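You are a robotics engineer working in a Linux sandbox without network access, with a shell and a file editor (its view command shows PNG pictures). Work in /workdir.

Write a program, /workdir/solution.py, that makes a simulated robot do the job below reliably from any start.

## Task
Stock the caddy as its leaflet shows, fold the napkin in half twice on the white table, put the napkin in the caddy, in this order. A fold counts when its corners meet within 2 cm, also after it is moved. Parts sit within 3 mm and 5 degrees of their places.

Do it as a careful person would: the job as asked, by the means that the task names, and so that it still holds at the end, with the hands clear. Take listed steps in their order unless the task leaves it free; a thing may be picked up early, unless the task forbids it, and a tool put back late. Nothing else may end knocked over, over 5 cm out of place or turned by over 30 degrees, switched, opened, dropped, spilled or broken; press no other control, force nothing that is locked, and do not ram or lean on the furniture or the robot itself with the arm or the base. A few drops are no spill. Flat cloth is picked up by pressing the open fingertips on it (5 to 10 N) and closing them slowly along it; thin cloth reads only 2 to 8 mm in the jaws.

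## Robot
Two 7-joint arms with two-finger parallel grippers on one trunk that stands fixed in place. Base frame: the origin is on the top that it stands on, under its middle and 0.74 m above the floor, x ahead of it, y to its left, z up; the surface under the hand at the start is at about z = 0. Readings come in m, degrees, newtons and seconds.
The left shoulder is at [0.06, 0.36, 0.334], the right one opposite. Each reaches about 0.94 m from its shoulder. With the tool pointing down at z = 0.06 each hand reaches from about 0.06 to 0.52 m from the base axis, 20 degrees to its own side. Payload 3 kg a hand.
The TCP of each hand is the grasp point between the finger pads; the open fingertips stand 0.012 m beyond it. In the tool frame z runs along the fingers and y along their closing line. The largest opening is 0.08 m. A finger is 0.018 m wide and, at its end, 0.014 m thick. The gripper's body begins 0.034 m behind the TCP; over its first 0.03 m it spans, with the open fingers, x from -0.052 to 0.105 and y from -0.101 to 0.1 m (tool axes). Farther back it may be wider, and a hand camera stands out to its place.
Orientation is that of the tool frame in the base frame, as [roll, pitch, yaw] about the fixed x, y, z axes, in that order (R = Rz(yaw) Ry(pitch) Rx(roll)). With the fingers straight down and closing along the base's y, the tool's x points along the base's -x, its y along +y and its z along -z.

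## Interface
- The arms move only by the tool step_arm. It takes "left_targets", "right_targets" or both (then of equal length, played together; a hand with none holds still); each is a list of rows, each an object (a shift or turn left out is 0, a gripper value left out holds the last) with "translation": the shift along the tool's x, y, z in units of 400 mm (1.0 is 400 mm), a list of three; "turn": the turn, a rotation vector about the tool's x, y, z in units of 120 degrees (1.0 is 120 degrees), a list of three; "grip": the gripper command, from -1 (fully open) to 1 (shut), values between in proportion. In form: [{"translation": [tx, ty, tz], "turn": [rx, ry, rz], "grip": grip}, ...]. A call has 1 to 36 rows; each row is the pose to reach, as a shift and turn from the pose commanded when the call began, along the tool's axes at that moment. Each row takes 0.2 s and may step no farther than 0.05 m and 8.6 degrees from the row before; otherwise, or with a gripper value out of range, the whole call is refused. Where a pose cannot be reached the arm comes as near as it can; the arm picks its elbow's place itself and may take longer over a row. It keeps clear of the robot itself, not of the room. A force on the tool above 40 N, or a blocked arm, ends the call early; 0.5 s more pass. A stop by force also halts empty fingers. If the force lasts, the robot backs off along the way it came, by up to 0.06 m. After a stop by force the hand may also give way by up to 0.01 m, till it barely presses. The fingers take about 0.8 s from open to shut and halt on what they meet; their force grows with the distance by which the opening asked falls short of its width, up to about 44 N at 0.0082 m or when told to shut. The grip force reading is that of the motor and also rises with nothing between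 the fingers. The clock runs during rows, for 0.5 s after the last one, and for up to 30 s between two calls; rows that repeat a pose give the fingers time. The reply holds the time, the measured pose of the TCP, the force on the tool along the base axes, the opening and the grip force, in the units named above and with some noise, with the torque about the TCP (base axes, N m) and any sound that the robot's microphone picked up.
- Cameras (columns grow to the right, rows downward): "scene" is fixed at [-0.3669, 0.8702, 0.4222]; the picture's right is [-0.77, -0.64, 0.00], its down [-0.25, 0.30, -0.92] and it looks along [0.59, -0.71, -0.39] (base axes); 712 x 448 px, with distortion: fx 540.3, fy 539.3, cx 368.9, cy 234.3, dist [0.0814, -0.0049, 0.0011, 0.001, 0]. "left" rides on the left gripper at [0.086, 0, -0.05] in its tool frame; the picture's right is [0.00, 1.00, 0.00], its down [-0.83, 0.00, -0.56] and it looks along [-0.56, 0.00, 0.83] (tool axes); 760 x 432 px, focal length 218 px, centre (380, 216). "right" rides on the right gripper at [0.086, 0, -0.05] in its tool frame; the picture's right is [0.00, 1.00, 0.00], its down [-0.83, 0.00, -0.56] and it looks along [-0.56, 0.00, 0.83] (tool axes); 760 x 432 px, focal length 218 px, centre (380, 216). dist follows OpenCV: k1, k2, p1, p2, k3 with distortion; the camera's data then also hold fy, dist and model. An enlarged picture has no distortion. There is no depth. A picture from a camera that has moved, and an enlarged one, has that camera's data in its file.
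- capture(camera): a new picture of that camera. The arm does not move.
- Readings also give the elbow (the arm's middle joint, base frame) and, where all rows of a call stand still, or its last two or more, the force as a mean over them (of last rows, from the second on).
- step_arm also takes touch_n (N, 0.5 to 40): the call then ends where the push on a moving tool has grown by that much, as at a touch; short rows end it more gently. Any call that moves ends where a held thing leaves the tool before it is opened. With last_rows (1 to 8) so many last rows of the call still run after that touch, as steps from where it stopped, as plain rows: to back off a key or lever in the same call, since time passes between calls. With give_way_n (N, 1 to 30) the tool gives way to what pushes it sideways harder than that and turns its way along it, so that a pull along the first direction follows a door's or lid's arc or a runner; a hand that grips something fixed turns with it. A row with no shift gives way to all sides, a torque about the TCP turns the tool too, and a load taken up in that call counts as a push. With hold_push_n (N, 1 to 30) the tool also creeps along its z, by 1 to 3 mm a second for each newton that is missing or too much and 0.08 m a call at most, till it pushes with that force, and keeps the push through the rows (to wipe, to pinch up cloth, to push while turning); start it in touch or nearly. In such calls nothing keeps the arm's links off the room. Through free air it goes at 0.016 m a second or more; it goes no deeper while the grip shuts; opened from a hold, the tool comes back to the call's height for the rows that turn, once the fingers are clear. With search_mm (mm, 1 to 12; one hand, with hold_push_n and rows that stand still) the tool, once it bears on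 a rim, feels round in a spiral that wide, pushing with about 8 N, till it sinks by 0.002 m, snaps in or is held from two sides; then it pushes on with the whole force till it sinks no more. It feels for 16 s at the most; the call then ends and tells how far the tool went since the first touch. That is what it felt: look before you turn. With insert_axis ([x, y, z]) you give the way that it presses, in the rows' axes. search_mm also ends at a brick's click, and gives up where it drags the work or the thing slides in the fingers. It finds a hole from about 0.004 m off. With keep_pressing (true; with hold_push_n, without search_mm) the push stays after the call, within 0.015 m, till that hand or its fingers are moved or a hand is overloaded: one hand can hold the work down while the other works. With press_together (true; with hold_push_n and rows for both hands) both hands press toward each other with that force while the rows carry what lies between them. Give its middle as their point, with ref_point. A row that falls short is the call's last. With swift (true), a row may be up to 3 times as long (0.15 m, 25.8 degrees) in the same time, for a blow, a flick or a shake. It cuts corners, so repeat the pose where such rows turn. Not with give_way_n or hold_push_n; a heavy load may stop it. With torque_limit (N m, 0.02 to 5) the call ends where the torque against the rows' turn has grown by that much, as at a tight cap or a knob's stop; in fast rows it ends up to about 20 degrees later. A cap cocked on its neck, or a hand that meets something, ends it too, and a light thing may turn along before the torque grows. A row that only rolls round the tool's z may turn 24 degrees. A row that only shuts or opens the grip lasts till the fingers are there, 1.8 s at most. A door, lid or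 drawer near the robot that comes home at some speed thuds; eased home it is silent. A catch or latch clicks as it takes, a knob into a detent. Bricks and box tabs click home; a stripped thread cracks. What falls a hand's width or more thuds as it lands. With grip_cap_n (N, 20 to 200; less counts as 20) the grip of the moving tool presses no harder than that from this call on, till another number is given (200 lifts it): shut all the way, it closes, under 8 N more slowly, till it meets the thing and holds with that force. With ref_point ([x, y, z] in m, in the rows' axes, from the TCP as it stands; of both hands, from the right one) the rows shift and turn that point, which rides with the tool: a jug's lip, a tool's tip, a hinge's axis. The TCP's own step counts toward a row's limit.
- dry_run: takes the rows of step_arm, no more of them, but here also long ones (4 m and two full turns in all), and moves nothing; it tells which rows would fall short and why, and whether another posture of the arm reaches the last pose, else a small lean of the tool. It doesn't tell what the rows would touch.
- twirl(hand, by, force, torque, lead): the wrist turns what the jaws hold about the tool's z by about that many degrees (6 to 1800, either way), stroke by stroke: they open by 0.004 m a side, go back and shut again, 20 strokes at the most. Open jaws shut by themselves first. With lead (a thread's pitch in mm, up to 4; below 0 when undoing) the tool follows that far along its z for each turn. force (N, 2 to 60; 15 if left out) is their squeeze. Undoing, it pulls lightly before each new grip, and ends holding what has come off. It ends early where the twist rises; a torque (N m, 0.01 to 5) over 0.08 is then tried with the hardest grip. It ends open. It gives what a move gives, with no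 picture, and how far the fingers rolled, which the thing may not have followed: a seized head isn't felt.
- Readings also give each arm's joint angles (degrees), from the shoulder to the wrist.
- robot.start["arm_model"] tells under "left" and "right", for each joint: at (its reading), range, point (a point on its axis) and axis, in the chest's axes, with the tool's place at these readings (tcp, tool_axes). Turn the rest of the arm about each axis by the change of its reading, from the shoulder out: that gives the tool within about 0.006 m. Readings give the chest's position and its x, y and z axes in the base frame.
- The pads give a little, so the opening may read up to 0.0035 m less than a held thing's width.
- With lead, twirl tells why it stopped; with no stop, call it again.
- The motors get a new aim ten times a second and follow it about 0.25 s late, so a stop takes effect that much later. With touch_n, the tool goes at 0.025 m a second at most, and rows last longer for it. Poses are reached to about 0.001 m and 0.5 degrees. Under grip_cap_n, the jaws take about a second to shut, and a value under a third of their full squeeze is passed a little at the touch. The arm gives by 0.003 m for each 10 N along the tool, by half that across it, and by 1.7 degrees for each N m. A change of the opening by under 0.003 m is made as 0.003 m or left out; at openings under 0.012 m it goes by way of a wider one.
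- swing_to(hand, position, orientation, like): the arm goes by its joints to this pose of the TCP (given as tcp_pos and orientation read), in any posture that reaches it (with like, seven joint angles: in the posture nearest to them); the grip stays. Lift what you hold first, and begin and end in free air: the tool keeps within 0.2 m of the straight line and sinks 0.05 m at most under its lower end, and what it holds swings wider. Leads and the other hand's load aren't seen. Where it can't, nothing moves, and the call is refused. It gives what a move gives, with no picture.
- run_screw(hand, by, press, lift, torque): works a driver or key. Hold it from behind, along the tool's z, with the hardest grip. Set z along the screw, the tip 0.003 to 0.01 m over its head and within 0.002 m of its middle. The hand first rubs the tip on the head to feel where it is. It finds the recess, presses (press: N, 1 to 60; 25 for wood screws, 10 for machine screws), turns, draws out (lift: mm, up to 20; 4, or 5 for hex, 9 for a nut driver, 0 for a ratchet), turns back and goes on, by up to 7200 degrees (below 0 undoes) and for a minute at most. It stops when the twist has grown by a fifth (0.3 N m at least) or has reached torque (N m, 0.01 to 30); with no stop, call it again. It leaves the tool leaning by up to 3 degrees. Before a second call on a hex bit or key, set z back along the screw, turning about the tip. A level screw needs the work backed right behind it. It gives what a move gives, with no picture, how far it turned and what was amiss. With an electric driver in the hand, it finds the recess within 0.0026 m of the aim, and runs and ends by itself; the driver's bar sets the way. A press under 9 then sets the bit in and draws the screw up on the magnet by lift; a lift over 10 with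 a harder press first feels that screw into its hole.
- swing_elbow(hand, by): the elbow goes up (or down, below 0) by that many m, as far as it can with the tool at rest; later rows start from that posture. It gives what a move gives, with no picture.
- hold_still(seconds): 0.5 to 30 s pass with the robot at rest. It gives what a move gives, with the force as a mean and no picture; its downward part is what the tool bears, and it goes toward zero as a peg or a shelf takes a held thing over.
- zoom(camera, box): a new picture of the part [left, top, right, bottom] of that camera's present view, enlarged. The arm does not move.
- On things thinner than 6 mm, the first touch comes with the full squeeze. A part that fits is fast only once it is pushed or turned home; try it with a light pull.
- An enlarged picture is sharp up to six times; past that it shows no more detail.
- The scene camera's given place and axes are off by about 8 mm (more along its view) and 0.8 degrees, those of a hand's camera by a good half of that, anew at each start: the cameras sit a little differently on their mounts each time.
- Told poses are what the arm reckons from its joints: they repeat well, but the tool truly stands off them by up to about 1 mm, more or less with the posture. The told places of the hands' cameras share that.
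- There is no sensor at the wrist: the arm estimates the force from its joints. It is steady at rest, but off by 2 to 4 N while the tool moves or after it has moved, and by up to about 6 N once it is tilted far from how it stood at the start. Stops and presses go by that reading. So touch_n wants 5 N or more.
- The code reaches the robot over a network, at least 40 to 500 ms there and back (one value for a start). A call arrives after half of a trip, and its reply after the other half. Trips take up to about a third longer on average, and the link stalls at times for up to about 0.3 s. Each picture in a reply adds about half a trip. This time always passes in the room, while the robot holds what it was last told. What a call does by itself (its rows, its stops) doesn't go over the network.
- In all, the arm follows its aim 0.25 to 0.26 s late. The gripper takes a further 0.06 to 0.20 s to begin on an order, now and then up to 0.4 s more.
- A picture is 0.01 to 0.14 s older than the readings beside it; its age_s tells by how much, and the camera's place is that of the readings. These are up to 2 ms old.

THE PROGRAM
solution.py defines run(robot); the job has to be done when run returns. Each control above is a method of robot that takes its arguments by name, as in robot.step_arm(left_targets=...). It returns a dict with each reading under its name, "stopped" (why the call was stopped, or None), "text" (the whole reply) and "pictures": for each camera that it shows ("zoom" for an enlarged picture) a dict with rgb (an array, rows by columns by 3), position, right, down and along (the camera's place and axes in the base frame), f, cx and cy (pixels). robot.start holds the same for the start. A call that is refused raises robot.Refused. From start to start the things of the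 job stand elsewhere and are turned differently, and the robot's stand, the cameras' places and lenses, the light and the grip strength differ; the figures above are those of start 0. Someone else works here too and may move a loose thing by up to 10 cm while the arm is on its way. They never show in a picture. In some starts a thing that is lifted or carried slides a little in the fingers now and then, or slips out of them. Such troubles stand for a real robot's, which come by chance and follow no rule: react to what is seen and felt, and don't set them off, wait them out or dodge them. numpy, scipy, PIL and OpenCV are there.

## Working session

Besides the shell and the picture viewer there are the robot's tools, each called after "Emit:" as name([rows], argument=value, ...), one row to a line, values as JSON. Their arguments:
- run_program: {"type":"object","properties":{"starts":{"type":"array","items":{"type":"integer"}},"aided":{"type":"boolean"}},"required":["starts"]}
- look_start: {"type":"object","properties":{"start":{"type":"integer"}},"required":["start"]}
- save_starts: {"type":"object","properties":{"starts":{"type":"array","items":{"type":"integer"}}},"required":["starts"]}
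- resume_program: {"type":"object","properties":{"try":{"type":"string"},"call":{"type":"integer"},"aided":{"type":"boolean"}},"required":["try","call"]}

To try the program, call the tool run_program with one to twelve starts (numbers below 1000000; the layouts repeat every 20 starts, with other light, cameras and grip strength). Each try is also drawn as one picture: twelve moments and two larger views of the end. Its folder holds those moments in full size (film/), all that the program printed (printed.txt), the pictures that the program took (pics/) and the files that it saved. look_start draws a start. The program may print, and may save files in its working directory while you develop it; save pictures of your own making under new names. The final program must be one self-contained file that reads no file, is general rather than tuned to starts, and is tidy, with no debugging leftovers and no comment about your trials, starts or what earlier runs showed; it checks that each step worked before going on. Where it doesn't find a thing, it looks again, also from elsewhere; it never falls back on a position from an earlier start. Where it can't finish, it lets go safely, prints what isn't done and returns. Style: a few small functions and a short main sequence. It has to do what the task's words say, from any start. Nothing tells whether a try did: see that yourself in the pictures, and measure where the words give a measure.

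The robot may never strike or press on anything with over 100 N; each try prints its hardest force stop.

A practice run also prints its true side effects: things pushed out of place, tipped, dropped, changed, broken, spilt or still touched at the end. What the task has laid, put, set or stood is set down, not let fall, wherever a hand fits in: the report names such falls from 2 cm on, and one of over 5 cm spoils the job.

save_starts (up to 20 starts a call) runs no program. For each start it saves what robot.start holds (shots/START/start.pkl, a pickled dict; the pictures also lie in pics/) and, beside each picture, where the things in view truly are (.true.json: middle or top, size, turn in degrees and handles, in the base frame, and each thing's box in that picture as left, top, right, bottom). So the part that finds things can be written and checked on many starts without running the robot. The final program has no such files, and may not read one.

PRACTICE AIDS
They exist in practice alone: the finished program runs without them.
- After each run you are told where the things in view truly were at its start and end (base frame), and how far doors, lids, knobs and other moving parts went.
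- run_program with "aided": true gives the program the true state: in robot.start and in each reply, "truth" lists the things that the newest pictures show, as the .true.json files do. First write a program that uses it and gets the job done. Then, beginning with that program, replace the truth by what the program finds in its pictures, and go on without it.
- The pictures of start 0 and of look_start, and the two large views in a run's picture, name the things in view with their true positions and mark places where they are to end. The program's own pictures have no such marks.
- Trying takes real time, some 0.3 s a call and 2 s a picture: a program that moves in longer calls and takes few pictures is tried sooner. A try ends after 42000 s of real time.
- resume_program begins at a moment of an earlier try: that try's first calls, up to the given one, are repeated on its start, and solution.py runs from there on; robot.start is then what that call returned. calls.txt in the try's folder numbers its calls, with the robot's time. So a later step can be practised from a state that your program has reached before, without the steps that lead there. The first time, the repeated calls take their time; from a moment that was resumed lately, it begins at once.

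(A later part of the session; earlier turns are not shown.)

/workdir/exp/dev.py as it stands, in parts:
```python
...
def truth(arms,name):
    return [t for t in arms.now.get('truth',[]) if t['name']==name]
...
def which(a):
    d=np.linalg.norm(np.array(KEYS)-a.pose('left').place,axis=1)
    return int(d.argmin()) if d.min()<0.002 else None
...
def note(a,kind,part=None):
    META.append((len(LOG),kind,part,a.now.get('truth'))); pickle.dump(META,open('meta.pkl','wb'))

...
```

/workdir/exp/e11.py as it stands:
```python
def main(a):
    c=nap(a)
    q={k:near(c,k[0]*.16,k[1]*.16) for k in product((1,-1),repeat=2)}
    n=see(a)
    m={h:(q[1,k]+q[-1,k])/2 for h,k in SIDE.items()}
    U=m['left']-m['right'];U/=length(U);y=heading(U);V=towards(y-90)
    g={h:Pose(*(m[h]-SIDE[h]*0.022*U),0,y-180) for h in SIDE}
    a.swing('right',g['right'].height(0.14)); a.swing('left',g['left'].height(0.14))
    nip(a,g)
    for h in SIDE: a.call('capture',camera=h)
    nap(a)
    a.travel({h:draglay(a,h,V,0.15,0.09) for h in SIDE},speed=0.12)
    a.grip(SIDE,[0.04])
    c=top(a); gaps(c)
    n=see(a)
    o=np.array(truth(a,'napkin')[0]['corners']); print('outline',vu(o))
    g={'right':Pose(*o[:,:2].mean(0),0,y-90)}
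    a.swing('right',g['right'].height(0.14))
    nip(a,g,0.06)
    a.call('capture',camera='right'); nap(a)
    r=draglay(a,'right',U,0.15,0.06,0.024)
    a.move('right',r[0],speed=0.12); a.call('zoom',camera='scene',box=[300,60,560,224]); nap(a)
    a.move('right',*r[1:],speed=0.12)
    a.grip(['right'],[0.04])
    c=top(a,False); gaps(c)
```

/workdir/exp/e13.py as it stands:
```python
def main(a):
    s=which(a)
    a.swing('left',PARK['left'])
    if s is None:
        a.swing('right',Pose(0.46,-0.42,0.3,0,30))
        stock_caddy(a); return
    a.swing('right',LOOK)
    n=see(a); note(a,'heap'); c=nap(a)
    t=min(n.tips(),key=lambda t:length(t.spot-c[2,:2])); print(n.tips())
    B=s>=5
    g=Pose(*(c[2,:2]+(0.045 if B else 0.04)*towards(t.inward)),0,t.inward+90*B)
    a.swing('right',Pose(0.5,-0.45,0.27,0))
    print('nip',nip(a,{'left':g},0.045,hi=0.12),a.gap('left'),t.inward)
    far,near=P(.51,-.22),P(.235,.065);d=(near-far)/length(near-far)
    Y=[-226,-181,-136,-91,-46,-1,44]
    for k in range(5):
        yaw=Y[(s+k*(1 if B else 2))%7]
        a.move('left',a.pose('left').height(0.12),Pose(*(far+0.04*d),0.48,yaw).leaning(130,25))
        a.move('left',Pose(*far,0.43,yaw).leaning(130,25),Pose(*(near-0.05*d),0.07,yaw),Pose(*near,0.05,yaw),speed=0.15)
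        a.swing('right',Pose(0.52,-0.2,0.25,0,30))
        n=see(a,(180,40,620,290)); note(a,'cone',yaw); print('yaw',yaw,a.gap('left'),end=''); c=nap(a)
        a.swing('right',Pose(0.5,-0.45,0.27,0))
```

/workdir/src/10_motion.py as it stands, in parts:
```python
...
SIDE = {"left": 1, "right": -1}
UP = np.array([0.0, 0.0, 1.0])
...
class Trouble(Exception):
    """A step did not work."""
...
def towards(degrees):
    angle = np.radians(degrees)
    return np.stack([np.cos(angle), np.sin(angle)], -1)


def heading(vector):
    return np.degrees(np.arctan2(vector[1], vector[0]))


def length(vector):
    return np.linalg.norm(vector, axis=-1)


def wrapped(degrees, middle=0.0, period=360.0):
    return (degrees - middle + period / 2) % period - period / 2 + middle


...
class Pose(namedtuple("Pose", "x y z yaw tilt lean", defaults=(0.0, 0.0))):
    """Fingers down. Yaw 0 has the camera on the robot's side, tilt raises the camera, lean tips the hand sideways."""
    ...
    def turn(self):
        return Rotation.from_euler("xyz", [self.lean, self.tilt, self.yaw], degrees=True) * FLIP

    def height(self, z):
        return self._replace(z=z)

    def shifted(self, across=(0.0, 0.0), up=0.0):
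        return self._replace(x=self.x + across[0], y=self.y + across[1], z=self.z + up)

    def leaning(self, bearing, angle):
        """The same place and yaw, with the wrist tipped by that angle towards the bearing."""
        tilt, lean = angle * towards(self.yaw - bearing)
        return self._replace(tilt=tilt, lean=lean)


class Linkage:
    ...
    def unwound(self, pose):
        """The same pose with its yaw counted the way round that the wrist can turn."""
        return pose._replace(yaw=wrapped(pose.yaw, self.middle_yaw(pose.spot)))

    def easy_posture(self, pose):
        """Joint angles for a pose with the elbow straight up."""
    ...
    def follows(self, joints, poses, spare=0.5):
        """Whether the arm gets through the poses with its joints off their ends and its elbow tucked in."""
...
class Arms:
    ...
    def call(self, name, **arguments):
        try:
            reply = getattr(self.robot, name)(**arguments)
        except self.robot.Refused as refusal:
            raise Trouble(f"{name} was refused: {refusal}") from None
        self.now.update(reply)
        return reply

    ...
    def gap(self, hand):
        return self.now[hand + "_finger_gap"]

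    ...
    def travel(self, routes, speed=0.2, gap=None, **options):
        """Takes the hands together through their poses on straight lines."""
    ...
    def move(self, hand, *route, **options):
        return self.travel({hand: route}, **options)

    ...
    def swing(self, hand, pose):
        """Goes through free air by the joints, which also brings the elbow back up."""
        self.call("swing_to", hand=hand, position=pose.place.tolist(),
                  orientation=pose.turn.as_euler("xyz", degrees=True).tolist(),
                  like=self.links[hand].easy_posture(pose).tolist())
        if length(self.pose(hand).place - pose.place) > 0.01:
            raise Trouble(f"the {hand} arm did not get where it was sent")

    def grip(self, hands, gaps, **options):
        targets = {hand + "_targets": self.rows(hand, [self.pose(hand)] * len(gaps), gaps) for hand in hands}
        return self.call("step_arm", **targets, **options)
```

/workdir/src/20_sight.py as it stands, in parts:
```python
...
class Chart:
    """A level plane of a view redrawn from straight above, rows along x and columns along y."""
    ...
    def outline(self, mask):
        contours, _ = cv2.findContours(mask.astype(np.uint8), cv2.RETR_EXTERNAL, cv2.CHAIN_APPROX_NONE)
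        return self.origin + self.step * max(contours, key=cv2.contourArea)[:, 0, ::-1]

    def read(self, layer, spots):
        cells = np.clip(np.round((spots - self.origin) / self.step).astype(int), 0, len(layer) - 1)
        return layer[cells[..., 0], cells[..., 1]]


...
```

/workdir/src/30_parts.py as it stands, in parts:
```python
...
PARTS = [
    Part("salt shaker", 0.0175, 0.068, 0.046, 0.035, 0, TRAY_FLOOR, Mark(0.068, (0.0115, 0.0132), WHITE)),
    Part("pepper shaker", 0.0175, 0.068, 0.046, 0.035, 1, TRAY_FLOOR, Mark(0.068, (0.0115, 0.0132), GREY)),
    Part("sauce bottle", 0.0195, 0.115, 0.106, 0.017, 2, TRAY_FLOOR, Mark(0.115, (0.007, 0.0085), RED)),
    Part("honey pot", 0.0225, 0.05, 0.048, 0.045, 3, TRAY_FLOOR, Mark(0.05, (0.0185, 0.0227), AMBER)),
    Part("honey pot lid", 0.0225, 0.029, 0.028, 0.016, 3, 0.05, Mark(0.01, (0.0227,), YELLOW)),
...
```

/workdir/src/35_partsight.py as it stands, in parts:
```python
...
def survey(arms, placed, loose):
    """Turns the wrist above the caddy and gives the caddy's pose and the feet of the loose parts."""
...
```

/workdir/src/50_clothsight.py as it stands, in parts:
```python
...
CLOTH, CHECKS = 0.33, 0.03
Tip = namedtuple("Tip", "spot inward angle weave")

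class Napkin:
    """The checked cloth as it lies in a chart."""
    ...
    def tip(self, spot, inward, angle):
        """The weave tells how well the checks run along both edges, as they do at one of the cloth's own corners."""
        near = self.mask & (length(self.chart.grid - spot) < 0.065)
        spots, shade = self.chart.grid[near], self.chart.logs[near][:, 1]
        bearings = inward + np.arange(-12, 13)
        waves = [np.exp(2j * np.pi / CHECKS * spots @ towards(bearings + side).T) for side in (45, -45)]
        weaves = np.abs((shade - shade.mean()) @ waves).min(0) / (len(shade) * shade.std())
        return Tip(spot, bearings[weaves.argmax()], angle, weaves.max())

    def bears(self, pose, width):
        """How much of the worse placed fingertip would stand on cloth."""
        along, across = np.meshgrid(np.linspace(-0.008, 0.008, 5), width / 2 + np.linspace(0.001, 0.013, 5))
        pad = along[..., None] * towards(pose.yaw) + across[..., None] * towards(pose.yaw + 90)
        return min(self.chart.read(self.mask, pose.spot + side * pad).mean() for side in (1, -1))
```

```bash
cd /workdir && python3 - <<'E'
s=open('src/50_clothsight.py').read()
s=s.replace('''Tip = namedtuple("Tip", "spot inward angle weave")''','''Tip = namedtuple("Tip", "spot inward merit")''')
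s=s.replace('''        """The weave tells how well the checks run along both edges, as they do at one of the cloth's own corners."""
        near = self.mask & (length(self.chart.grid - spot) < 0.065)''','''        """The merit is high at the cloth's own corners: a right angle with the checks running along both edges."""
        near = self.mask & (length(self.chart.grid - spot) < 0.045)''')
s=s.replace('''        return Tip(spot, bearings[weaves.argmax()], angle, weaves.max())
''','''        return Tip(spot, inward, weaves.max() - abs(angle - 88) / 150)

    def corner(self, spot, bearing):
        """Where the two hems meet that lead away from near the spot, one along the bearing and one to its left."""
        axes = towards(np.array([bearing, bearing + 90]))
        return np.percentile(self.outline[length(self.outline - spot) < 0.045] @ axes.T, 10, axis=0) @ axes

    def nearest(self, spot):
        return self.outline[length(self.outline - spot).argmin()]
''')
open('src/50_clothsight.py','w').write(s)
E
cat > src/60_cloth.py <<'E'


# ---------------------------------------------------------------- handling the napkin

# The part of the table that both hands reach, and the heading along which they draw the cloth side by side.
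BENCH, AHEAD = np.array([0.38, -0.135]), 40
BENCH_AXES = towards(np.array([AHEAD, AHEAD + 90]))
ASIDE = {"left": Pose(0.33, 0.14, 0.25, -45), "right": Pose(0.5, -0.45, 0.27, 0)}
OVERVIEW = Pose(0.48, -0.21, 0.29, 0, 30)


def bench(ahead, left):
    return BENCH + (ahead, left) @ BENCH_AXES


def see_napkin(arms):
    arms.swing("right", OVERVIEW)
    return Napkin(Chart(look(arms, BENCH, 0.28, 0), BENCH, 0.3, 0.002))


def over(arms, hand, spot, bearing):
    """A way to hold the hand above the spot with the fingers closing across the bearing."""
    links = arms.links[hand]
    for tilt, flip in product((0, 12, -12, 24, -24), (0, 180)):
        pose = links.unwound(Pose(*spot, 0.019, bearing + flip, tilt))
        if links.follows(links.easy_posture(pose), [pose, pose.height(0.08), pose.height(0.15)], 3):
            return pose
    raise Trouble(f"the {hand} hand cannot reach the napkin")


def over_tip(arms, hand, napkin, tip):
    """As near to a tip as both fingers still stand on cloth."""
    for inset in np.arange(0.025, 0.06, 0.002):
        spot = tip.spot + inset * towards(tip.inward)
        if napkin.bears(Pose(*spot, 0, tip.inward), 0.045) > 0.85:
            break
    return over(arms, hand, spot, tip.inward)


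def has_cloth(arms, hands):
    return all(arms.gap(hand) > 0.0011 for hand in hands)


def pinch(arms, poses, width, push=8):
    """Presses the open fingertips on the cloth and shuts them slowly along it."""
    for hand, pose in poses.items():
        arms.swing(hand, pose.height(0.15))
    arms.travel({hand: [pose.height(0.06), pose] for hand, pose in poses.items()}, gap=width)
    for hand, pose in poses.items():
        gaps = [width] * 5
        for _ in range(4):
            gaps += list(np.linspace(gaps[-1], 0, int(gaps[-1] / 0.0034) + 1))[1:-1] + [0]
            if not arms.grip([hand], gaps, hold_push_n=push, insert_axis=pose.turn.inv().apply(-UP).tolist())["stopped"]:
                break
            gaps = [arms.gap(hand)]
    print('   pinch',{h:(vu(p.spot),round(p.yaw),p.tilt,arms.gap(h)) for h,p in poses.items()},arms.now['time_s']) #DEBUG
    return has_cloth(arms, poses)


def let_go(arms, hands):
    arms.grip(hands, [0.04])
    arms.travel({hand: [arms.pose(hand).height(0.13)] for hand in hands})
    if "left" in hands:
        arms.swing("left", ASIDE["left"])


def draw_out(arms):
    """Lets the cloth hang from the left hand and lays it down lengthwise."""
    far, near = Pose(*bench(0.045, -0.15), 0.43, AHEAD - 90), Pose(*bench(0.02, 0.26), 0.04, AHEAD - 90)
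    far = far.leaning(AHEAD + 90, 25)
    arms.move("left", arms.pose("left").height(0.14), far.shifted(0.04 * BENCH_AXES[1], 0.04))
    arms.move("left", far, speed=0.04)
    arms.move("left", near.shifted(-0.05 * BENCH_AXES[1], 0.02), near, speed=0.15)


def lay_flat(arms):
    """Lifts the cloth with both hands, pulls it taut between them and draws it out over the table."""
    yaws = {hand: wrapped(AHEAD - 90, arms.pose(hand).yaw, 180) for hand in SIDE}

    def abreast(half, *way):
        return {hand: [Pose(*bench(ahead, SIDE[hand] * half), z, yaws[hand]) for ahead, z in way] for hand in SIDE}

    arms.travel({hand: [arms.pose(hand).height(0.15), *route] for hand, route in abreast(0.12, (0, 0.38)).items()})
    arms.travel(abreast(0.19, (0, 0.38)), speed=0.025, touch_n=5)
    half = length(arms.pose("left").spot - arms.pose("right").spot) / 2 - 0.004
    print('   half',round(half,3),[arms.gap(h) for h in SIDE]) #DEBUG
    arms.travel(abreast(half, (0, 0.38), (-0.15, 0.36), (-0.14, 0.28), (0.1, 0.03), (0.145, 0.018)), speed=0.15)


def open_corners(napkin):
    """The two trailing corners, if the napkin lies open on the bench."""
    tips = [min(napkin.tips(), key=lambda tip: length(tip.spot - bench(-CLOTH / 2, side * CLOTH / 2))) for side in (1, -1)]
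    hem = tips[0].spot - tips[1].spot
    print('   open? area %.2f hem %.3f %d merits'%(napkin.area/CLOTH**2,length(hem),heading(hem)-90-AHEAD),[round(float(t.merit),2) for t in tips]) #DEBUG
    if napkin.area < 0.85 * CLOTH ** 2 or abs(length(hem) - CLOTH) > 0.025 or min(tip.merit for tip in tips) < 0.15:
        return None
    return {"left": napkin.corner(tips[0].spot, heading(hem) - 180), "right": napkin.corner(tips[1].spot, heading(hem) - 90)}


def next_corner(napkin, held, drawn_out):
    """The tip most likely to be a neighbour of the corner that is held."""
    tips = sorted(napkin.tips(), key=lambda tip: length(tip.spot - held))
    print('   tips',[(vu(t.spot),round(float(t.merit),2),int(1000*length(t.spot-held))) for t in tips if length(t.spot-held)>0.15]) #DEBUG
    tips = [tip for tip in tips[:len(tips) - drawn_out] if 0.22 < length(tip.spot - held) < 0.37]
    return max(tips, key=lambda tip: tip.merit - 3 * abs(length(tip.spot - held) - 0.29), default=None)


def spread(arms):
    for _ in range(4):
        napkin = see_napkin(arms)
        if open_corners(napkin):
            return napkin
        arms.swing("right", ASIDE["right"])
        if pinch(arms, {"left": over_tip(arms, "left", napkin, max(napkin.tips(), key=lambda tip: tip.merit))}, 0.045):
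            draw_out(arms)
            drawn_out = True
            for _ in range(4):
                napkin = see_napkin(arms)
                if open_corners(napkin) or not has_cloth(arms, ["left"]):
                    break
                tip = next_corner(napkin, arms.pose("left").spot, drawn_out)
                drawn_out = not (tip and pinch(arms, {"right": over_tip(arms, "right", napkin, tip)}, 0.045))
                if not drawn_out:
                    lay_flat(arms)
                if tip:
                    let_go(arms, ["right"])
                if drawn_out:
                    arms.swing("right", ASIDE["right"])
                    draw_out(arms)
        let_go(arms, ["left"])
    raise Trouble("the napkin does not come open")
E
mv exp/cl.py exp/e8.py exp/e9.py exp/e10.py exp/e11.py exp/e13.py exp/old/
cat > exp/cl.py <<'E'

def P(*v): return np.array(v,float)
def vu(p): return np.round(1000*(np.array(p)[...,:2]-BENCH)@BENCH_AXES.T).astype(int).tolist()
def nap(a,tag=''):
    t=truth(a,'napkin')
    if t:
        c=np.array(t[0]['own_corners'])
        print('   T',tag,vu(c),'z',np.round(c[:,2]*1000).astype(int),'open',t[0]['lies_open'],'top',t[0]['top_z'])
        return c
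def gaps(c,tag=''):
    if c is not None: print('   GAPS',tag,{f'{i}{j}':int(1000*length(c[i]-c[j])) for i,j in combinations(range(4),2) if length(c[i]-c[j])<0.12})
_look=look
KIND=['survey']
def look(a,*x):
    v=_look(a,*x); note(a,KIND[0])
    if KIND[0]!='survey': nap(a,KIND[0])
    return v
def shot(a,tag,cam='right',box=None):
    a.call('zoom',camera=cam,box=box) if box else a.call('capture',camera=cam)
    note(a,tag); return nap(a,tag)
def corners(a):
    t=truth(a,'napkin'); return np.array(t[0]['own_corners']) if t else None
def draglay(a,h,d,drop,run,z1=0.02):
    p=a.pose(h)
    return [p.height(drop+0.03).shifted(-0.02*d),p.height(drop+0.03).shifted((run-drop-0.05)*d),p.height(drop-0.02).shifted((run-drop+0.02)*d),p.height(0.035).shifted((run-0.025)*d),p.height(z1).shifted(run*d)]
def begin(a):
    a.swing('left',ASIDE['left']); a.swing('right',Pose(0.46,-0.42,0.3,0,30))
    survey(a,[],PARTS); print()
E
cat > exp/e14.py <<'E'
def main(a):
    s=which(a); begin(a)
    w1=(0.05,0.07)[s%2]; w2,off=((0.07,0),(0.07,0.03),(0.07,0.055),(0.055,0.03))[s//2%4]
    print('PARAM',w1,w2,off)
    KIND[0]='spread'
    n=spread(a)
    q=open_corners(n); y=heading(q['left']-q['right']); U,V=towards(y),towards(y-90)
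    print('   corners',vu(q['left']),vu(q['right']))
    g={h:over(a,h,n.nearest(q[h]+0.165*V+SIDE[h]*0.0*U)-SIDE[h]*0.022*U,y-180) for h in ('right','left')}
    pinch(a,g,w1); shot(a,'pinch1')
    a.travel({h:draglay(a,h,V,0.175-w1/2,0.115-w1/2) for h in SIDE},speed=0.12)
    let_go(a,list(SIDE))
    KIND[0]='fold1'; n=see_napkin(a); gaps(corners(a),'1')
    m,size,ang=cv2.minAreaRect(np.float32(n.outline)); y=wrapped(ang,y,90); U,V=towards(y),towards(y-90)
    print('   rect',vu(m),np.round(size,3),round(y))
    pinch(a,{'right':over(a,'right',m-off*V,y-90)},w2); shot(a,'pinch2')
    r=draglay(a,'right',U,0.18-w2/2,0.06,0.024)
    a.move('right',*r[:2],speed=0.12); shot(a,'hang','scene',[330,80,530,206])
    a.move('right',*r[2:],speed=0.12); shot(a,'laid')
    let_go(a,['right'])
    KIND[0]='fold2'; n=see_napkin(a); gaps(corners(a),'2')
E
./build.sh exp/cl.py exp/e14.py
```

```text
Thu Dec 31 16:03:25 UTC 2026
```

Emit:
run_program(starts=[0,1,2,3,4,5,6,7], aided=true)

```text
start 0: the program ran to its end; ended at 425 s after 152 calls; force stops 4, the hardest at 88 N; side effects: tc napkin is still touched; picture: runs/017_start0/film.png
truly, at the start (base frame, m): white salt shaker middle [0.402, -0.447, 0.04], turned 90.0 degrees; black pepper shaker middle [0.402, -0.52, 0.04], turned 90.0 degrees; hot sauce bottle middle [0.402, -0.593, 0.064], turned -90.0 degrees; honey pot middle [0.328, -0.56, 0.031], turned 90.0 degrees; honey pot lid middle [0.328, -0.48, 0.021], turned 90.0 degrees; steel shaker cap middle [0.254, -0.447, 0.014], turned 90.0 degrees; steel shaker cap middle [0.254, -0.52, 0.014], turned 90.0 degrees; black sauce cap middle [0.254, -0.593, 0.015], turned 90.0 degrees; napkin middle [0.411, -0.239, 0.024], its own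 corners [[0.364, -0.354, 0.004], [0.411, -0.261, 0.001], [0.502, -0.132, 0.001], [0.342, -0.228, 0.006]], 22% lying open; white table top [0.365, -0.085, 0.0], turned -90.0 degrees; caddy top [0.328, -0.52, 0.006], turned -90.0 degrees; wooden table caddy middle [0.357, -0.52, 0.011], turned -90.0 degrees; leaflet middle [0.659, 0.196, 0.133], turned -97.0 degrees
truly, at the end (base frame, m): white salt shaker middle [0.402, -0.447, 0.04], turned 90.0 degrees; black pepper shaker middle [0.402, -0.52, 0.04], turned 90.0 degrees; hot sauce bottle middle [0.402, -0.593, 0.064], turned -90.0 degrees; honey pot middle [0.328, -0.56, 0.031], turned 90.0 degrees; honey pot lid middle [0.328, -0.48, 0.021], turned 90.0 degrees; steel shaker cap middle [0.254, -0.447, 0.014], turned 90.0 degrees; steel shaker cap middle [0.254, -0.52, 0.014], turned 90.0 degrees; black sauce cap middle [0.254, -0.593, 0.015], turned 90.0 degrees; napkin middle [0.285, -0.012, 0.01], its own corners [[0.149, -0.112, 0.001], [0.309, 0.071, 0.004], [0.346, 0.13, 0.001], [0.142, -0.018, 0.001]], 36% lying open; white table top [0.365, -0.085, 0.0], turned -90.0 degrees; caddy top [0.328, -0.52, 0.006], turned -90.0 degrees; folded beige shorts middle [0.346, 0.325, 0.024], turned -89.0 degrees; folded grey shorts middle [0.338, 0.322, 0.008], turned -91.0 degrees; blue shorts middle [0.334, 0.352, 0.04], its own corners (two of the hem, then the upper outer ends) [[0.391, 0.168, 0.034], [0.407, 0.186, 0.042], [0.487, 0.3, 0.033], [0.487, 0.289, 0.042]], the middle of its top edge [0.495, 0.48, 0.048], 33% lying open; leaflet middle [0.659, 0.196, 0.133], turned -97.0 degrees; wooden table caddy middle [0.357, -0.52, 0.011], turned -90.0 degrees

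start 1: the program ran to its end; ended at 328 s after 119 calls; force stops 9, the hardest at 69 N; side effects: tc napkin is still touched; picture: runs/017_start1/film.png
truly, at the start (base frame, m): white salt shaker middle [0.402, -0.447, 0.04], turned 90.0 degrees; black pepper shaker middle [0.402, -0.52, 0.04], turned 90.0 degrees; hot sauce bottle middle [0.402, -0.593, 0.064], turned -90.0 degrees; honey pot middle [0.328, -0.56, 0.031], turned 90.0 degrees; honey pot lid middle [0.328, -0.48, 0.021], turned 90.0 degrees; steel shaker cap middle [0.254, -0.447, 0.014], turned 90.0 degrees; steel shaker cap middle [0.254, -0.52, 0.014], turned 90.0 degrees; black sauce cap middle [0.254, -0.593, 0.015], turned 90.0 degrees; napkin middle [0.411, -0.239, 0.024], its own corners [[0.364, -0.354, 0.004], [0.411, -0.261, 0.001], [0.502, -0.132, 0.001], [0.342, -0.228, 0.006]], 22% lying open; white table top [0.365, -0.085, 0.0], turned -90.0 degrees; caddy top [0.328, -0.52, 0.006], turned -90.0 degrees; wooden table caddy middle [0.357, -0.52, 0.011], turned -90.0 degrees; leaflet middle [0.632, 0.268, 0.133], turned -95.0 degrees
truly, at the end (base frame, m): white salt shaker middle [0.402, -0.447, 0.04], turned 90.0 degrees; black pepper shaker middle [0.402, -0.52, 0.04], turned 90.0 degrees; hot sauce bottle middle [0.402, -0.593, 0.064], turned -90.0 degrees; honey pot middle [0.328, -0.56, 0.031], turned 90.0 degrees; honey pot lid middle [0.328, -0.48, 0.021], turned 90.0 degrees; steel shaker cap middle [0.254, -0.447, 0.014], turned 90.0 degrees; steel shaker cap middle [0.254, -0.52, 0.014], turned 90.0 degrees; black sauce cap middle [0.254, -0.593, 0.015], turned 90.0 degrees; napkin middle [0.264, -0.011, 0.212], its own corners [[0.209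, 0.022, 0.39], [0.22, -0.002, 0.153], [0.269, -0.037, 0.007], [0.283, 0.005, 0.124]], 12% lying open; white table top [0.365, -0.085, 0.0], turned -90.0 degrees; caddy top [0.328, -0.52, 0.006], turned -90.0 degrees

start 2: the program ran to its end; ended at 702 s after 225 calls; force stops 11, the hardest at 83 N; side effects: none; picture: runs/017_start2/film.png
truly, at the start (base frame, m): white salt shaker middle [0.402, -0.447, 0.04], turned 90.0 degrees; black pepper shaker middle [0.402, -0.52, 0.04], turned 90.0 degrees; hot sauce bottle middle [0.402, -0.593, 0.064], turned -90.0 degrees; honey pot middle [0.328, -0.56, 0.031], turned 90.0 degrees; honey pot lid middle [0.328, -0.48, 0.021], turned 90.0 degrees; steel shaker cap middle [0.254, -0.447, 0.014], turned 90.0 degrees; steel shaker cap middle [0.254, -0.52, 0.014], turned 90.0 degrees; black sauce cap middle [0.254, -0.593, 0.015], turned 90.0 degrees; napkin middle [0.411, -0.239, 0.024], its own corners [[0.364, -0.354, 0.004], [0.411, -0.261, 0.001], [0.502, -0.132, 0.001], [0.342, -0.228, 0.006]], 22% lying open; white table top [0.365, -0.085, 0.0], turned -90.0 degrees; caddy top [0.328, -0.52, 0.006], turned -90.0 degrees; wooden table caddy middle [0.357, -0.52, 0.011], turned -90.0 degrees; leaflet middle [0.632, 0.228, 0.133], turned -94.0 degrees
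truly, at the end (base frame, m): white salt shaker middle [0.402, -0.447, 0.04], turned 90.0 degrees; black pepper shaker middle [0.402, -0.52, 0.04], turned 90.0 degrees; hot sauce bottle middle [0.402, -0.593, 0.064], turned -90.0 degrees; honey pot middle [0.328, -0.56, 0.031], turned 90.0 degrees; honey pot lid middle [0.328, -0.48, 0.021], turned 90.0 degrees; steel shaker cap middle [0.254, -0.447, 0.014], turned 90.0 degrees; steel shaker cap middle [0.254, -0.52, 0.014], turned 90.0 degrees; black sauce cap middle [0.254, -0.593, 0.015], turned 90.0 degrees; napkin middle [0.405, -0.116, 0.003], its own corners [[0.4, -0.345, 0.004], [0.196, -0.102, 0.001], [0.452, 0.06, 0.013], [0.58, -0.155, 0.02]], 80% lying open; white table top [0.365, -0.085, 0.0], turned -90.0 degrees; caddy top [0.328, -0.52, 0.006], turned -90.0 degrees; blue shorts middle [0.334, 0.352, 0.04], its own corners (two of the hem, then the upper outer ends) [[0.391, 0.168, 0.034], [0.407, 0.186, 0.042], [0.487, 0.3, 0.033], [0.487, 0.289, 0.042]], the middle of its top edge [0.495, 0.48, 0.048], 33% lying open; folded beige shorts middle [0.346, 0.325, 0.024], turned -89.0 degrees; folded grey shorts middle [0.338, 0.322, 0.008], turned -91.0 degrees; leaflet middle [0.632, 0.228, 0.133], turned -94.0 degrees; wooden table caddy middle [0.357, -0.52, 0.011], turned -90.0 degrees

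start 3: the program ran to its end; ended at 307 s after 106 calls; force stops 7, the hardest at 102 N; side effects: tc napkin is still touched; picture: runs/017_start3/film.png
truly, at the start (base frame, m): white salt shaker middle [0.402, -0.447, 0.04], turned 90.0 degrees; black pepper shaker middle [0.402, -0.52, 0.04], turned 90.0 degrees; hot sauce bottle middle [0.402, -0.593, 0.064], turned -90.0 degrees; honey pot middle [0.328, -0.56, 0.031], turned 90.0 degrees; honey pot lid middle [0.328, -0.48, 0.021], turned 90.0 degrees; steel shaker cap middle [0.254, -0.447, 0.014], turned 90.0 degrees; steel shaker cap middle [0.254, -0.52, 0.014], turned 90.0 degrees; black sauce cap middle [0.254, -0.593, 0.015], turned 90.0 degrees; napkin middle [0.411, -0.239, 0.024], its own corners [[0.363, -0.354, 0.004], [0.411, -0.261, 0.001], [0.502, -0.132, 0.001], [0.342, -0.228, 0.006]], 22% lying open; white table top [0.365, -0.085, 0.0], turned -90.0 degrees; caddy top [0.328, -0.52, 0.006], turned -90.0 degrees; wooden table caddy middle [0.357, -0.52, 0.011], turned -90.0 degrees; leaflet middle [0.643, 0.222, 0.133], turned -90.0 degrees
truly, at the end (base frame, m): white salt shaker middle [0.402, -0.447, 0.04], turned 90.0 degrees; black pepper shaker middle [0.402, -0.52, 0.04], turned 90.0 degrees; hot sauce bottle middle [0.402, -0.593, 0.064], turned -90.0 degrees; honey pot middle [0.328, -0.56, 0.031], turned 90.0 degrees; honey pot lid middle [0.328, -0.48, 0.021], turned 90.0 degrees; steel shaker cap middle [0.254, -0.447, 0.014], turned 90.0 degrees; steel shaker cap middle [0.254, -0.52, 0.014], turned 90.0 degrees; black sauce cap middle [0.254, -0.593, 0.015], turned 90.0 degrees; napkin middle [0.392, -0.05, 0.045], its own corners [[0.41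, 0.01, 0.208], [0.501, -0.077, 0.026], [0.439, -0.261, 0.001], [0.208, -0.027, 0.006]], 52% lying open; white table top [0.365, -0.085, 0.0], turned -90.0 degrees; caddy top [0.328, -0.52, 0.006], turned -90.0 degrees; leaflet middle [0.643, 0.222, 0.133], turned -90.0 degrees; folded beige shorts middle [0.346, 0.325, 0.024], turned -89.0 degrees; blue shorts middle [0.334, 0.352, 0.04], its own corners (two of the hem, then the upper outer ends) [[0.391, 0.168, 0.034], [0.407, 0.186, 0.042], [0.487, 0.3, 0.033], [0.487, 0.289, 0.042]], the middle of its top edge [0.495, 0.479, 0.048], 33% lying open; folded grey shorts middle [0.338, 0.322, 0.008], turned -91.0 degrees; wooden table caddy middle [0.357, -0.52, 0.011], turned -90.0 degrees

start 4: the program ran to its end; ended at 465 s after 167 calls; force stops 3, the hardest at 78 N; side effects: tc napkin is still touched; picture: runs/017_start4/film.png
truly, at the start (base frame, m): white salt shaker middle [0.402, -0.447, 0.04], turned 90.0 degrees; black pepper shaker middle [0.402, -0.52, 0.04], turned 90.0 degrees; hot sauce bottle middle [0.402, -0.593, 0.064], turned -90.0 degrees; honey pot middle [0.328, -0.56, 0.031], turned 90.0 degrees; honey pot lid middle [0.328, -0.48, 0.021], turned 90.0 degrees; steel shaker cap middle [0.254, -0.447, 0.014], turned 90.0 degrees; steel shaker cap middle [0.254, -0.52, 0.014], turned 90.0 degrees; black sauce cap middle [0.254, -0.593, 0.015], turned 90.0 degrees; napkin middle [0.411, -0.239, 0.024], its own corners [[0.364, -0.354, 0.004], [0.411, -0.261, 0.001], [0.502, -0.132, 0.001], [0.342, -0.228, 0.006]], 22% lying open; white table top [0.365, -0.085, 0.0], turned -90.0 degrees; caddy top [0.328, -0.52, 0.006], turned -90.0 degrees; wooden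 table caddy middle [0.357, -0.52, 0.011], turned -90.0 degrees; leaflet middle [0.649, 0.197, 0.133], turned -92.0 degrees
truly, at the end (base frame, m): white salt shaker middle [0.402, -0.447, 0.04], turned 90.0 degrees; black pepper shaker middle [0.402, -0.52, 0.04], turned 90.0 degrees; hot sauce bottle middle [0.402, -0.593, 0.064], turned -90.0 degrees; honey pot middle [0.328, -0.56, 0.031], turned 90.0 degrees; honey pot lid middle [0.328, -0.48, 0.021], turned 90.0 degrees; steel shaker cap middle [0.254, -0.447, 0.014], turned 90.0 degrees; steel shaker cap middle [0.254, -0.52, 0.014], turned 90.0 degrees; black sauce cap middle [0.254, -0.593, 0.015], turned 90.0 degrees; napkin middle [0.477, -0.097, 0.024], its own corners [[0.448, -0.31, 0.013], [0.492, -0.145, 0.015], [0.371, 0.013, 0.139], [0.51, -0.142, 0.01]], 29% lying open; white table top [0.365, -0.085, 0.0], turned -90.0 degrees; caddy top [0.328, -0.52, 0.006], turned -90.0 degrees; leaflet middle [0.649, 0.197, 0.133], turned -92.0 degrees; folded beige shorts middle [0.346, 0.325, 0.024], turned -89.0 degrees; folded grey shorts middle [0.338, 0.322, 0.008], turned -91.0 degrees; blue shorts middle [0.334, 0.352, 0.04], its own corners (two of the hem, then the upper outer ends) [[0.391, 0.168, 0.034], [0.407, 0.186, 0.042], [0.487, 0.3, 0.033], [0.487, 0.289, 0.042]], the middle of its top edge [0.495, 0.48, 0.048], 33% lying open; wooden table caddy middle [0.357, -0.52, 0.011], turned -90.0 degrees

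start 5: the program ran to its end; ended at 125 s after 53 calls; force stops 8, the hardest at 68 N; side effects: tc napkin is still touched; picture: runs/017_start5/film.png
truly, at the start (base frame, m): white salt shaker middle [0.402, -0.447, 0.04], turned 90.0 degrees; black pepper shaker middle [0.402, -0.52, 0.04], turned 90.0 degrees; hot sauce bottle middle [0.402, -0.593, 0.064], turned -90.0 degrees; honey pot middle [0.328, -0.56, 0.031], turned 90.0 degrees; honey pot lid middle [0.328, -0.48, 0.021], turned 90.0 degrees; steel shaker cap middle [0.254, -0.447, 0.014], turned 90.0 degrees; steel shaker cap middle [0.254, -0.52, 0.014], turned 90.0 degrees; black sauce cap middle [0.254, -0.593, 0.015], turned 90.0 degrees; napkin middle [0.411, -0.239, 0.024], its own corners [[0.364, -0.354, 0.004], [0.411, -0.261, 0.001], [0.502, -0.132, 0.001], [0.342, -0.228, 0.006]], 22% lying open; white table top [0.365, -0.085, 0.0], turned -90.0 degrees; caddy top [0.328, -0.52, 0.006], turned -90.0 degrees; wooden table caddy middle [0.357, -0.52, 0.011], turned -90.0 degrees; leaflet middle [0.651, 0.173, 0.133], turned -89.0 degrees
truly, at the end (base frame, m): white salt shaker middle [0.402, -0.447, 0.04], turned 90.0 degrees; black pepper shaker middle [0.402, -0.52, 0.04], turned 90.0 degrees; hot sauce bottle middle [0.402, -0.593, 0.064], turned -90.0 degrees; honey pot middle [0.328, -0.56, 0.031], turned 90.0 degrees; honey pot lid middle [0.328, -0.48, 0.021], turned 90.0 degrees; steel shaker cap middle [0.254, -0.447, 0.014], turned 90.0 degrees; steel shaker cap middle [0.254, -0.52, 0.014], turned 90.0 degrees; black sauce cap middle [0.254, -0.593, 0.015], turned 90.0 degrees; napkin middle [0.293, -0.05, 0.102], its own corners [[0.241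, -0.097, 0.001], [0.264, -0.075, 0.145], [0.314, 0.089, 0.195], [0.271, -0.112, 0.001]], 19% lying open; white table top [0.365, -0.085, 0.0], turned -90.0 degrees; caddy top [0.328, -0.52, 0.006], turned -90.0 degrees; folded beige shorts middle [0.346, 0.325, 0.024], turned -89.0 degrees; leaflet middle [0.651, 0.173, 0.133], turned -89.0 degrees; blue shorts middle [0.334, 0.352, 0.04], its own corners (two of the hem, then the upper outer ends) [[0.391, 0.168, 0.034], [0.407, 0.186, 0.042], [0.487, 0.3, 0.033], [0.487, 0.289, 0.042]], the middle of its top edge [0.495, 0.48, 0.048], 33% lying open; folded grey shorts middle [0.338, 0.322, 0.008], turned -91.0 degrees

start 6: the program ran to its end; ended at 592 s after 230 calls; force stops 19, the hardest at 77 N; side effects: none; picture: runs/017_start6/film.png
truly, at the start (base frame, m): white salt shaker middle [0.402, -0.447, 0.04], turned 90.0 degrees; black pepper shaker middle [0.402, -0.52, 0.04], turned 90.0 degrees; hot sauce bottle middle [0.402, -0.593, 0.064], turned -90.0 degrees; honey pot middle [0.328, -0.56, 0.031], turned 90.0 degrees; honey pot lid middle [0.328, -0.48, 0.021], turned 90.0 degrees; steel shaker cap middle [0.254, -0.447, 0.014], turned 90.0 degrees; steel shaker cap middle [0.254, -0.52, 0.014], turned 90.0 degrees; black sauce cap middle [0.254, -0.593, 0.015], turned 90.0 degrees; napkin middle [0.411, -0.239, 0.024], its own corners [[0.364, -0.354, 0.004], [0.411, -0.261, 0.001], [0.502, -0.132, 0.001], [0.342, -0.228, 0.006]], 22% lying open; white table top [0.365, -0.085, 0.0], turned -90.0 degrees; caddy top [0.328, -0.52, 0.006], turned -90.0 degrees; wooden table caddy middle [0.357, -0.52, 0.011], turned -90.0 degrees; leaflet middle [0.67, 0.295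, 0.133], turned -87.0 degrees
truly, at the end (base frame, m): white salt shaker middle [0.402, -0.447, 0.04], turned 90.0 degrees; black pepper shaker middle [0.402, -0.52, 0.04], turned 90.0 degrees; hot sauce bottle middle [0.402, -0.593, 0.064], turned -90.0 degrees; honey pot middle [0.328, -0.56, 0.031], turned 90.0 degrees; honey pot lid middle [0.328, -0.48, 0.021], turned 90.0 degrees; steel shaker cap middle [0.254, -0.447, 0.014], turned 90.0 degrees; steel shaker cap middle [0.254, -0.52, 0.014], turned 90.0 degrees; black sauce cap middle [0.254, -0.593, 0.015], turned 90.0 degrees; napkin middle [0.494, -0.083, 0.01], its own corners [[0.358, 0.089, 0.019], [0.5, -0.175, 0.032], [0.465, -0.136, 0.001], [0.412, -0.1, 0.003]], 31% lying open; white table top [0.365, -0.085, 0.0], turned -90.0 degrees; caddy top [0.328, -0.52, 0.006], turned -90.0 degrees; blue shorts middle [0.334, 0.352, 0.04], its own corners (two of the hem, then the upper outer ends) [[0.391, 0.168, 0.034], [0.407, 0.186, 0.042], [0.487, 0.3, 0.033], [0.487, 0.289, 0.042]], the middle of its top edge [0.495, 0.48, 0.048], 33% lying open; folded beige shorts middle [0.346, 0.325, 0.024], turned -89.0 degrees; folded grey shorts middle [0.338, 0.322, 0.008], turned -91.0 degrees; leaflet middle [0.67, 0.295, 0.133], turned -87.0 degrees; wooden table caddy middle [0.357, -0.52, 0.011], turned -90.0 degrees

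start 7: the program ran to its end; ended at 54 s after 25 calls; force stops 0; side effects: none; picture: runs/017_start7/film.png
truly, at the start (base frame, m): white salt shaker middle [0.402, -0.447, 0.04], turned 90.0 degrees; black pepper shaker middle [0.402, -0.52, 0.04], turned 90.0 degrees; hot sauce bottle middle [0.402, -0.593, 0.064], turned -90.0 degrees; honey pot middle [0.328, -0.56, 0.031], turned 90.0 degrees; honey pot lid middle [0.328, -0.48, 0.021], turned 90.0 degrees; steel shaker cap middle [0.254, -0.447, 0.014], turned 90.0 degrees; steel shaker cap middle [0.254, -0.52, 0.014], turned 90.0 degrees; black sauce cap middle [0.254, -0.593, 0.015], turned 90.0 degrees; napkin middle [0.411, -0.239, 0.024], its own corners [[0.364, -0.354, 0.004], [0.411, -0.261, 0.001], [0.502, -0.132, 0.001], [0.342, -0.228, 0.006]], 22% lying open; white table top [0.365, -0.085, 0.0], turned -90.0 degrees; caddy top [0.328, -0.52, 0.006], turned -90.0 degrees; wooden table caddy middle [0.357, -0.52, 0.011], turned -90.0 degrees; leaflet middle [0.639, 0.263, 0.133], turned -93.0 degrees
truly, at the end (base frame, m): white salt shaker middle [0.402, -0.447, 0.04], turned 90.0 degrees; black pepper shaker middle [0.402, -0.52, 0.04], turned 90.0 degrees; hot sauce bottle middle [0.402, -0.593, 0.064], turned -90.0 degrees; honey pot middle [0.328, -0.56, 0.031], turned 90.0 degrees; honey pot lid middle [0.328, -0.48, 0.021], turned 90.0 degrees; steel shaker cap middle [0.254, -0.447, 0.014], turned 90.0 degrees; steel shaker cap middle [0.254, -0.52, 0.014], turned 90.0 degrees; black sauce cap middle [0.254, -0.593, 0.015], turned 90.0 degrees; napkin middle [0.413, -0.243, 0.021], its own corners [[0.361, -0.352, 0.004], [0.411, -0.262, 0.001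], [0.504, -0.134, 0.001], [0.337, -0.26, 0.001]], 22% lying open; white table top [0.365, -0.085, 0.0], turned -90.0 degrees; caddy top [0.328, -0.52, 0.006], turned -90.0 degrees; wooden table caddy middle [0.357, -0.52, 0.011], turned -90.0 degrees; blue shorts middle [0.334, 0.352, 0.04], its own corners (two of the hem, then the upper outer ends) [[0.391, 0.168, 0.034], [0.407, 0.186, 0.042], [0.487, 0.3, 0.033], [0.487, 0.289, 0.042]], the middle of its top edge [0.495, 0.48, 0.048], 33% lying open; folded beige shorts middle [0.346, 0.325, 0.024], turned -89.0 degrees; folded grey shorts middle [0.338, 0.322, 0.008], turned -91.0 degrees; leaflet middle [0.639, 0.263, 0.133], turned -93.0 degrees
```

```bash
cd /workdir && for s in 0 1 2 3 4 5 6 7; do echo == $s; grep -E "pinch|half|EXC|real" runs/017_start$s/printed.txt | sed -E "s/ +/ /g; s/[{}']//g; s/ pinch //; s/left/L/; s/right/R/" | cut -c1-200 | tr '\n' ';' | cut -c1-900; echo; grep EXC runs/017_start$s/printed.txt | cut -c1-330; done
```

```text
== 0
L: ([46, -64], -155, 0, 0.0018) 38.9;R: ([73, 54], 207, 0, 0.002) 67.4; half 0.113 [0.0018, 0.0018];R: ([63, -144], 128, 0, 0.0085) 94.0; half 0.181 [0.0018, 0.0];R: ([-92, 102], 96, 12, 0.0025) 124.0; half 0.133 [0.0018, 0.0022];R: ([131, -128], 176, 0, 0.0032) 153.1; half 0.131 [0.0018, 0.0031];L: ([11, -197], -239, 0, 0.0018) 190.9;R: ([-20, -31], 30, 0, 0.0) 216.6;R: ([63, -19], 181, 0, 0.002) 248.0; half 0.146 [0.0018, 0.002];R: ([139, -136], 181, 0, 0.0025) 280.9; half 0.144 [0.0018, 0.0023];R: ([131, -121], 163, 0, 0.0023) 313.4; half 0.138 [0.002, 0.0023];L: ([18, -167], -250, 0, 0.0027) 353.3;R: ([58, 0], 206, 0, 0.0018) 380.9; half 0.145 [0.0027, 0.0018];R: ([-61, 25], 29, 0, 0.0257) 407.9; half 0.186 [0.0027, 0.0257];EXC Trouble(swing_to was refused: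 it found no way there; nothing moved) [(run, 816), (main, 869), (spread, 782), (pinch, 707), (swing, 202), (_dbg, 800), (call, 1

EXC Trouble('swing_to was refused: it found no way there; nothing moved') [('run', 816), ('main', 869), ('spread', 782), ('pinch', 707), ('swing', 202), ('_dbg', 800), ('call', 151)]
== 1
L: ([46, -66], -154, 0, 0.0024) 40.5;R: ([95, 53], 162, 0, 0.0111) 64.5; half 0.177 [0.0024, 0.003];R: ([5, 17], 30, 0, 0.0018) 98.6; half 0.113 [0.0021, 0.0018];R: ([154, -148], 172, 0, 0.0) 128.8;R: ([1, -26], 66, 0, 0.0) 162.3;L: ([108, -88], -205, 0, 0.0051) 201.5;R: ([47, -4], 184, 0, 0.0018) 228.9; half 0.14 [0.0024, 0.0018];R: ([131, -139], 192, 0, 0.0021) 264.6; half 0.136 [0.0024, 0.0021];R: ([-62, 21], 37, 0, 0.0204) 292.7; half 0.186 [0.0024, 0.0204];R: ([-119, 133], 53, 12, 0.018) 321.0; half 0.186 [0.0024, 0.018];EXC Trouble(the R arm cannot make a move safely) [(run, 816), (main, 869), (spread, 784), (lay_flat, 747), (travel, 178)];real 3188.694394350052 16:57:25;

EXC Trouble('the right arm cannot make a move safely') [('run', 816), ('main', 869), ('spread', 784), ('lay_flat', 747), ('travel', 178)]
== 2
L: ([46, -64], -155, 0, 0.0022) 50.6;R: ([97, -36], 228, 0, 0.0025) 84.5; half 0.159 [0.0022, 0.0025];R: ([-68, 18], 13, 0, 0.0245) 122.6; half 0.185 [0.0022, 0.0245];R: ([-87, 125], 105, 12, 0.0032) 155.6; half 0.139 [0.0022, 0.0029];R: ([40, -132], 81, 0, 0.0036) 185.4; half 0.175 [0.0022, 0.0032];L: ([144, -125], -213, 0, 0.0036) 224.8;R: ([-26, -3], 69, 0, 0.0) 253.8;R: ([63, 79], 180, 0, 0.0018) 289.0; half 0.112 [0.0032, 0.0018];R: ([112, -116], 158, 0, 0.004) 324.3; half 0.133 [0.0032, 0.0025];R: ([20, -130], 74, 0, 0.0025) 362.0; half 0.167 [0.0032, 0.0025];L: ([149, 175], -80, 0, 0.0032) 401.2;R: ([106, 1], 209, 0, 0.0) 434.6;R: ([95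, -5], 138, 0, 0.0029) 469.1; half 0.159 [0.0032, 0.0029];R: ([-6, 6], 44, 0, 0.0018) 503.7; half 0.116 [0.0032, 0.0018];R: ([118, -111], 165, 0, 0.0022) 537.1; half 0.114 [0.0032, 0.0022];L: ([-90, -67], -107, 0, 0.0018) 572.1;R: ([109, 46], 139, 0,

EXC Trouble('the napkin does not come open') [('run', 816), ('main', 869), ('spread', 791)]
== 3
L: ([45, -67], -155, 0, 0.0021) 48.7;R: ([-33, 0], 70, 0, 0.0) 76.5;R: ([73, -22], 193, 0, 0.003) 108.7; half 0.152 [0.0021, 0.0023];R: ([40, -50], 59, 0, 0.0018) 139.7; half 0.12 [0.0021, 0.0016];R: ([127, -122], 177, 0, 0.0018) 173.3; half 0.119 [0.0021, 0.0018];L: ([-108, -100], -108, 0, 0.0021) 210.1;R: ([84, -49], 225, 0, 0.0) 236.5;R: ([6, 80], 113, 0, 0.0016) 274.0; half 0.114 [0.0021, 0.0016];R: ([-98, 116], 1, 12, 0.0297) 303.9;EXC Trouble(a move ended early: stopped in row 8 (R hand): the force on the tool passed its limit at 44 N (the readings are from after the stop) (hand on the other arm); the commanded pose is now the ;real 2527.6939685344696 16:46:24;

EXC Trouble('a move ended early: stopped in row 8 (right hand): the force on the tool passed its limit at 44 N (the readings are from after the stop) (hand on the other arm); the commanded pose is now the measured one') [('run', 816), ('main', 869), ('spread', 784), ('lay_flat', 743), ('travel', 184)]
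== 4
L: ([46, -65], -155, 0, 0.0021) 40.0;R: ([11, 9], 65, 0, 0.0) 61.5;R: ([17, 13], 57, 0, 0.0021) 92.0; half 0.184 [0.0021, 0.0021];R: ([15, -23], 41, 0, 0.0) 126.8;R: ([-10, 21], 53, 0, 0.0021) 154.7; half 0.141 [0.0021, 0.0019];L: ([79, -161], -223, 0, 0.0023) 190.5;R: ([-40, 5], 67, 0, 0.0017) 221.8; half 0.142 [0.0023, 0.0017];R: ([70, -160], 109, 0, 0.0021) 250.7; half 0.175 [0.0023, 0.0021];R: ([161, -84], 216, 0, 0.0017) 280.7; half 0.135 [0.0023, 0.0017];R: ([84, -157], 111, 0, 0.0023) 312.6; half 0.167 [0.0023, 0.0023];L: ([174, -126], -68, 0, 0.0017) 346.3;R: ([-54, -34], 134, 0, 0.0025) 369.4; half 0.164 [0.0017, 0.0025];R: ([7, -42], 70, 0, 0.0) 402.2;R: ([69, 14], 209, 0, 0.0023) 431.4; half 0.129 [0.0017, 0.0023];R: ([123, -152], 189, 0, 0.0046) 464.0;EXC Trouble(a move ended early: stopped in row 4 (R hand): the held thing L the tool; the commanded pose is now the measured o

EXC Trouble('a move ended early: stopped in row 4 (right hand): the held thing left the tool; the commanded pose is now the measured one') [('run', 816), ('main', 869), ('spread', 784), ('lay_flat', 743), ('travel', 184)]
== 5
L: ([46, -66], -155, 0, 0.0016) 39.6;R: ([110, 8], 182, 0, 0.002) 65.0; half 0.157 [0.0016, 0.002];R: ([-75, 33], 24, 12, 0.025) 92.9; half 0.186 [0.0016, 0.025];R: ([-97, 191], 12, 0, 0.0103) 122.8;EXC Trouble(a move ended early: stopped in row 7 (R hand): the held thing L the tool; the commanded pose is now the measured one) [(run, 816), (main, 869), (spread, 784), (lay_flat, 743), (travel, 184;real 972.2016775608063 16:20:29;

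EXC Trouble('a move ended early: stopped in row 7 (right hand): the held thing left the tool; the commanded pose is now the measured one') [('run', 816), ('main', 869), ('spread', 784), ('lay_flat', 743), ('travel', 184)]
== 6
L: ([46, -66], -155, 0, 0.0023) 37.0;R: ([9, 6], 73, 0, 0.0018) 59.9; half 0.147 [0.0022, 0.0017];R: ([209, -86], 146, 0, 0.0) 87.1;R: ([-11, -20], 71, 0, 0.0081) 117.4; half 0.147 [0.0022, 0.0018];R: ([-62, 39], 18, 0, 0.0289) 144.6; half 0.186 [0.0022, 0.0289];L: ([-5, 112], -221, 0, 0.0017) 178.4;R: ([54, 58], 66, 0, 0.0021) 222.5; half 0.118 [0.0017, 0.0021];R: ([206, -69], 128, 0, 0.0) 254.9;L: ([108, 99], -158, 0, 0.0021) 308.8;R: ([-49, 18], 86, 0, 0.0) 333.8;R: ([105, 30], 191, 0, 0.0026) 367.7; half 0.13 [0.002, 0.0026];R: ([138, -108], 158, 0, 0.002) 397.9; half 0.121 [0.002, 0.002];R: ([47, -152], 84, 0, 0.0022) 424.2; half 0.165 [0.002, 0.0022];L: ([46, 217], -21, 0, 0.0018) 459.4;R: ([28, -57], 69, 0, 0.0016) 482.4; half 0.175 [0.0018, 0.0016];R: ([-59, 7], 28, 0, 0.0146) 511.7; half 0.186 [0.0019, 0.0146];R: ([-106, 137], 70, 12, 0.0216) 539.1; half 0.186 [0.0019, 0.0216];R

EXC Trouble('the napkin does not come open') [('run', 816), ('main', 869), ('spread', 791)]
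== 7
L: ([45, -67], -155, 0, 0.0) 42.5;EXC Trouble(swing_to was refused: it found no way there; nothing moved) [(run, 816), (main, 869), (spread, 774), (pinch, 707), (swing, 202), (_dbg, 800), (call, 151)];real 231.85037994384766 16:08:08;

EXC Trouble('swing_to was refused: it found no way there; nothing moved') [('run', 816), ('main', 869), ('spread', 774), ('pinch', 707), ('swing', 202), ('_dbg', 800), ('call', 151)]
```

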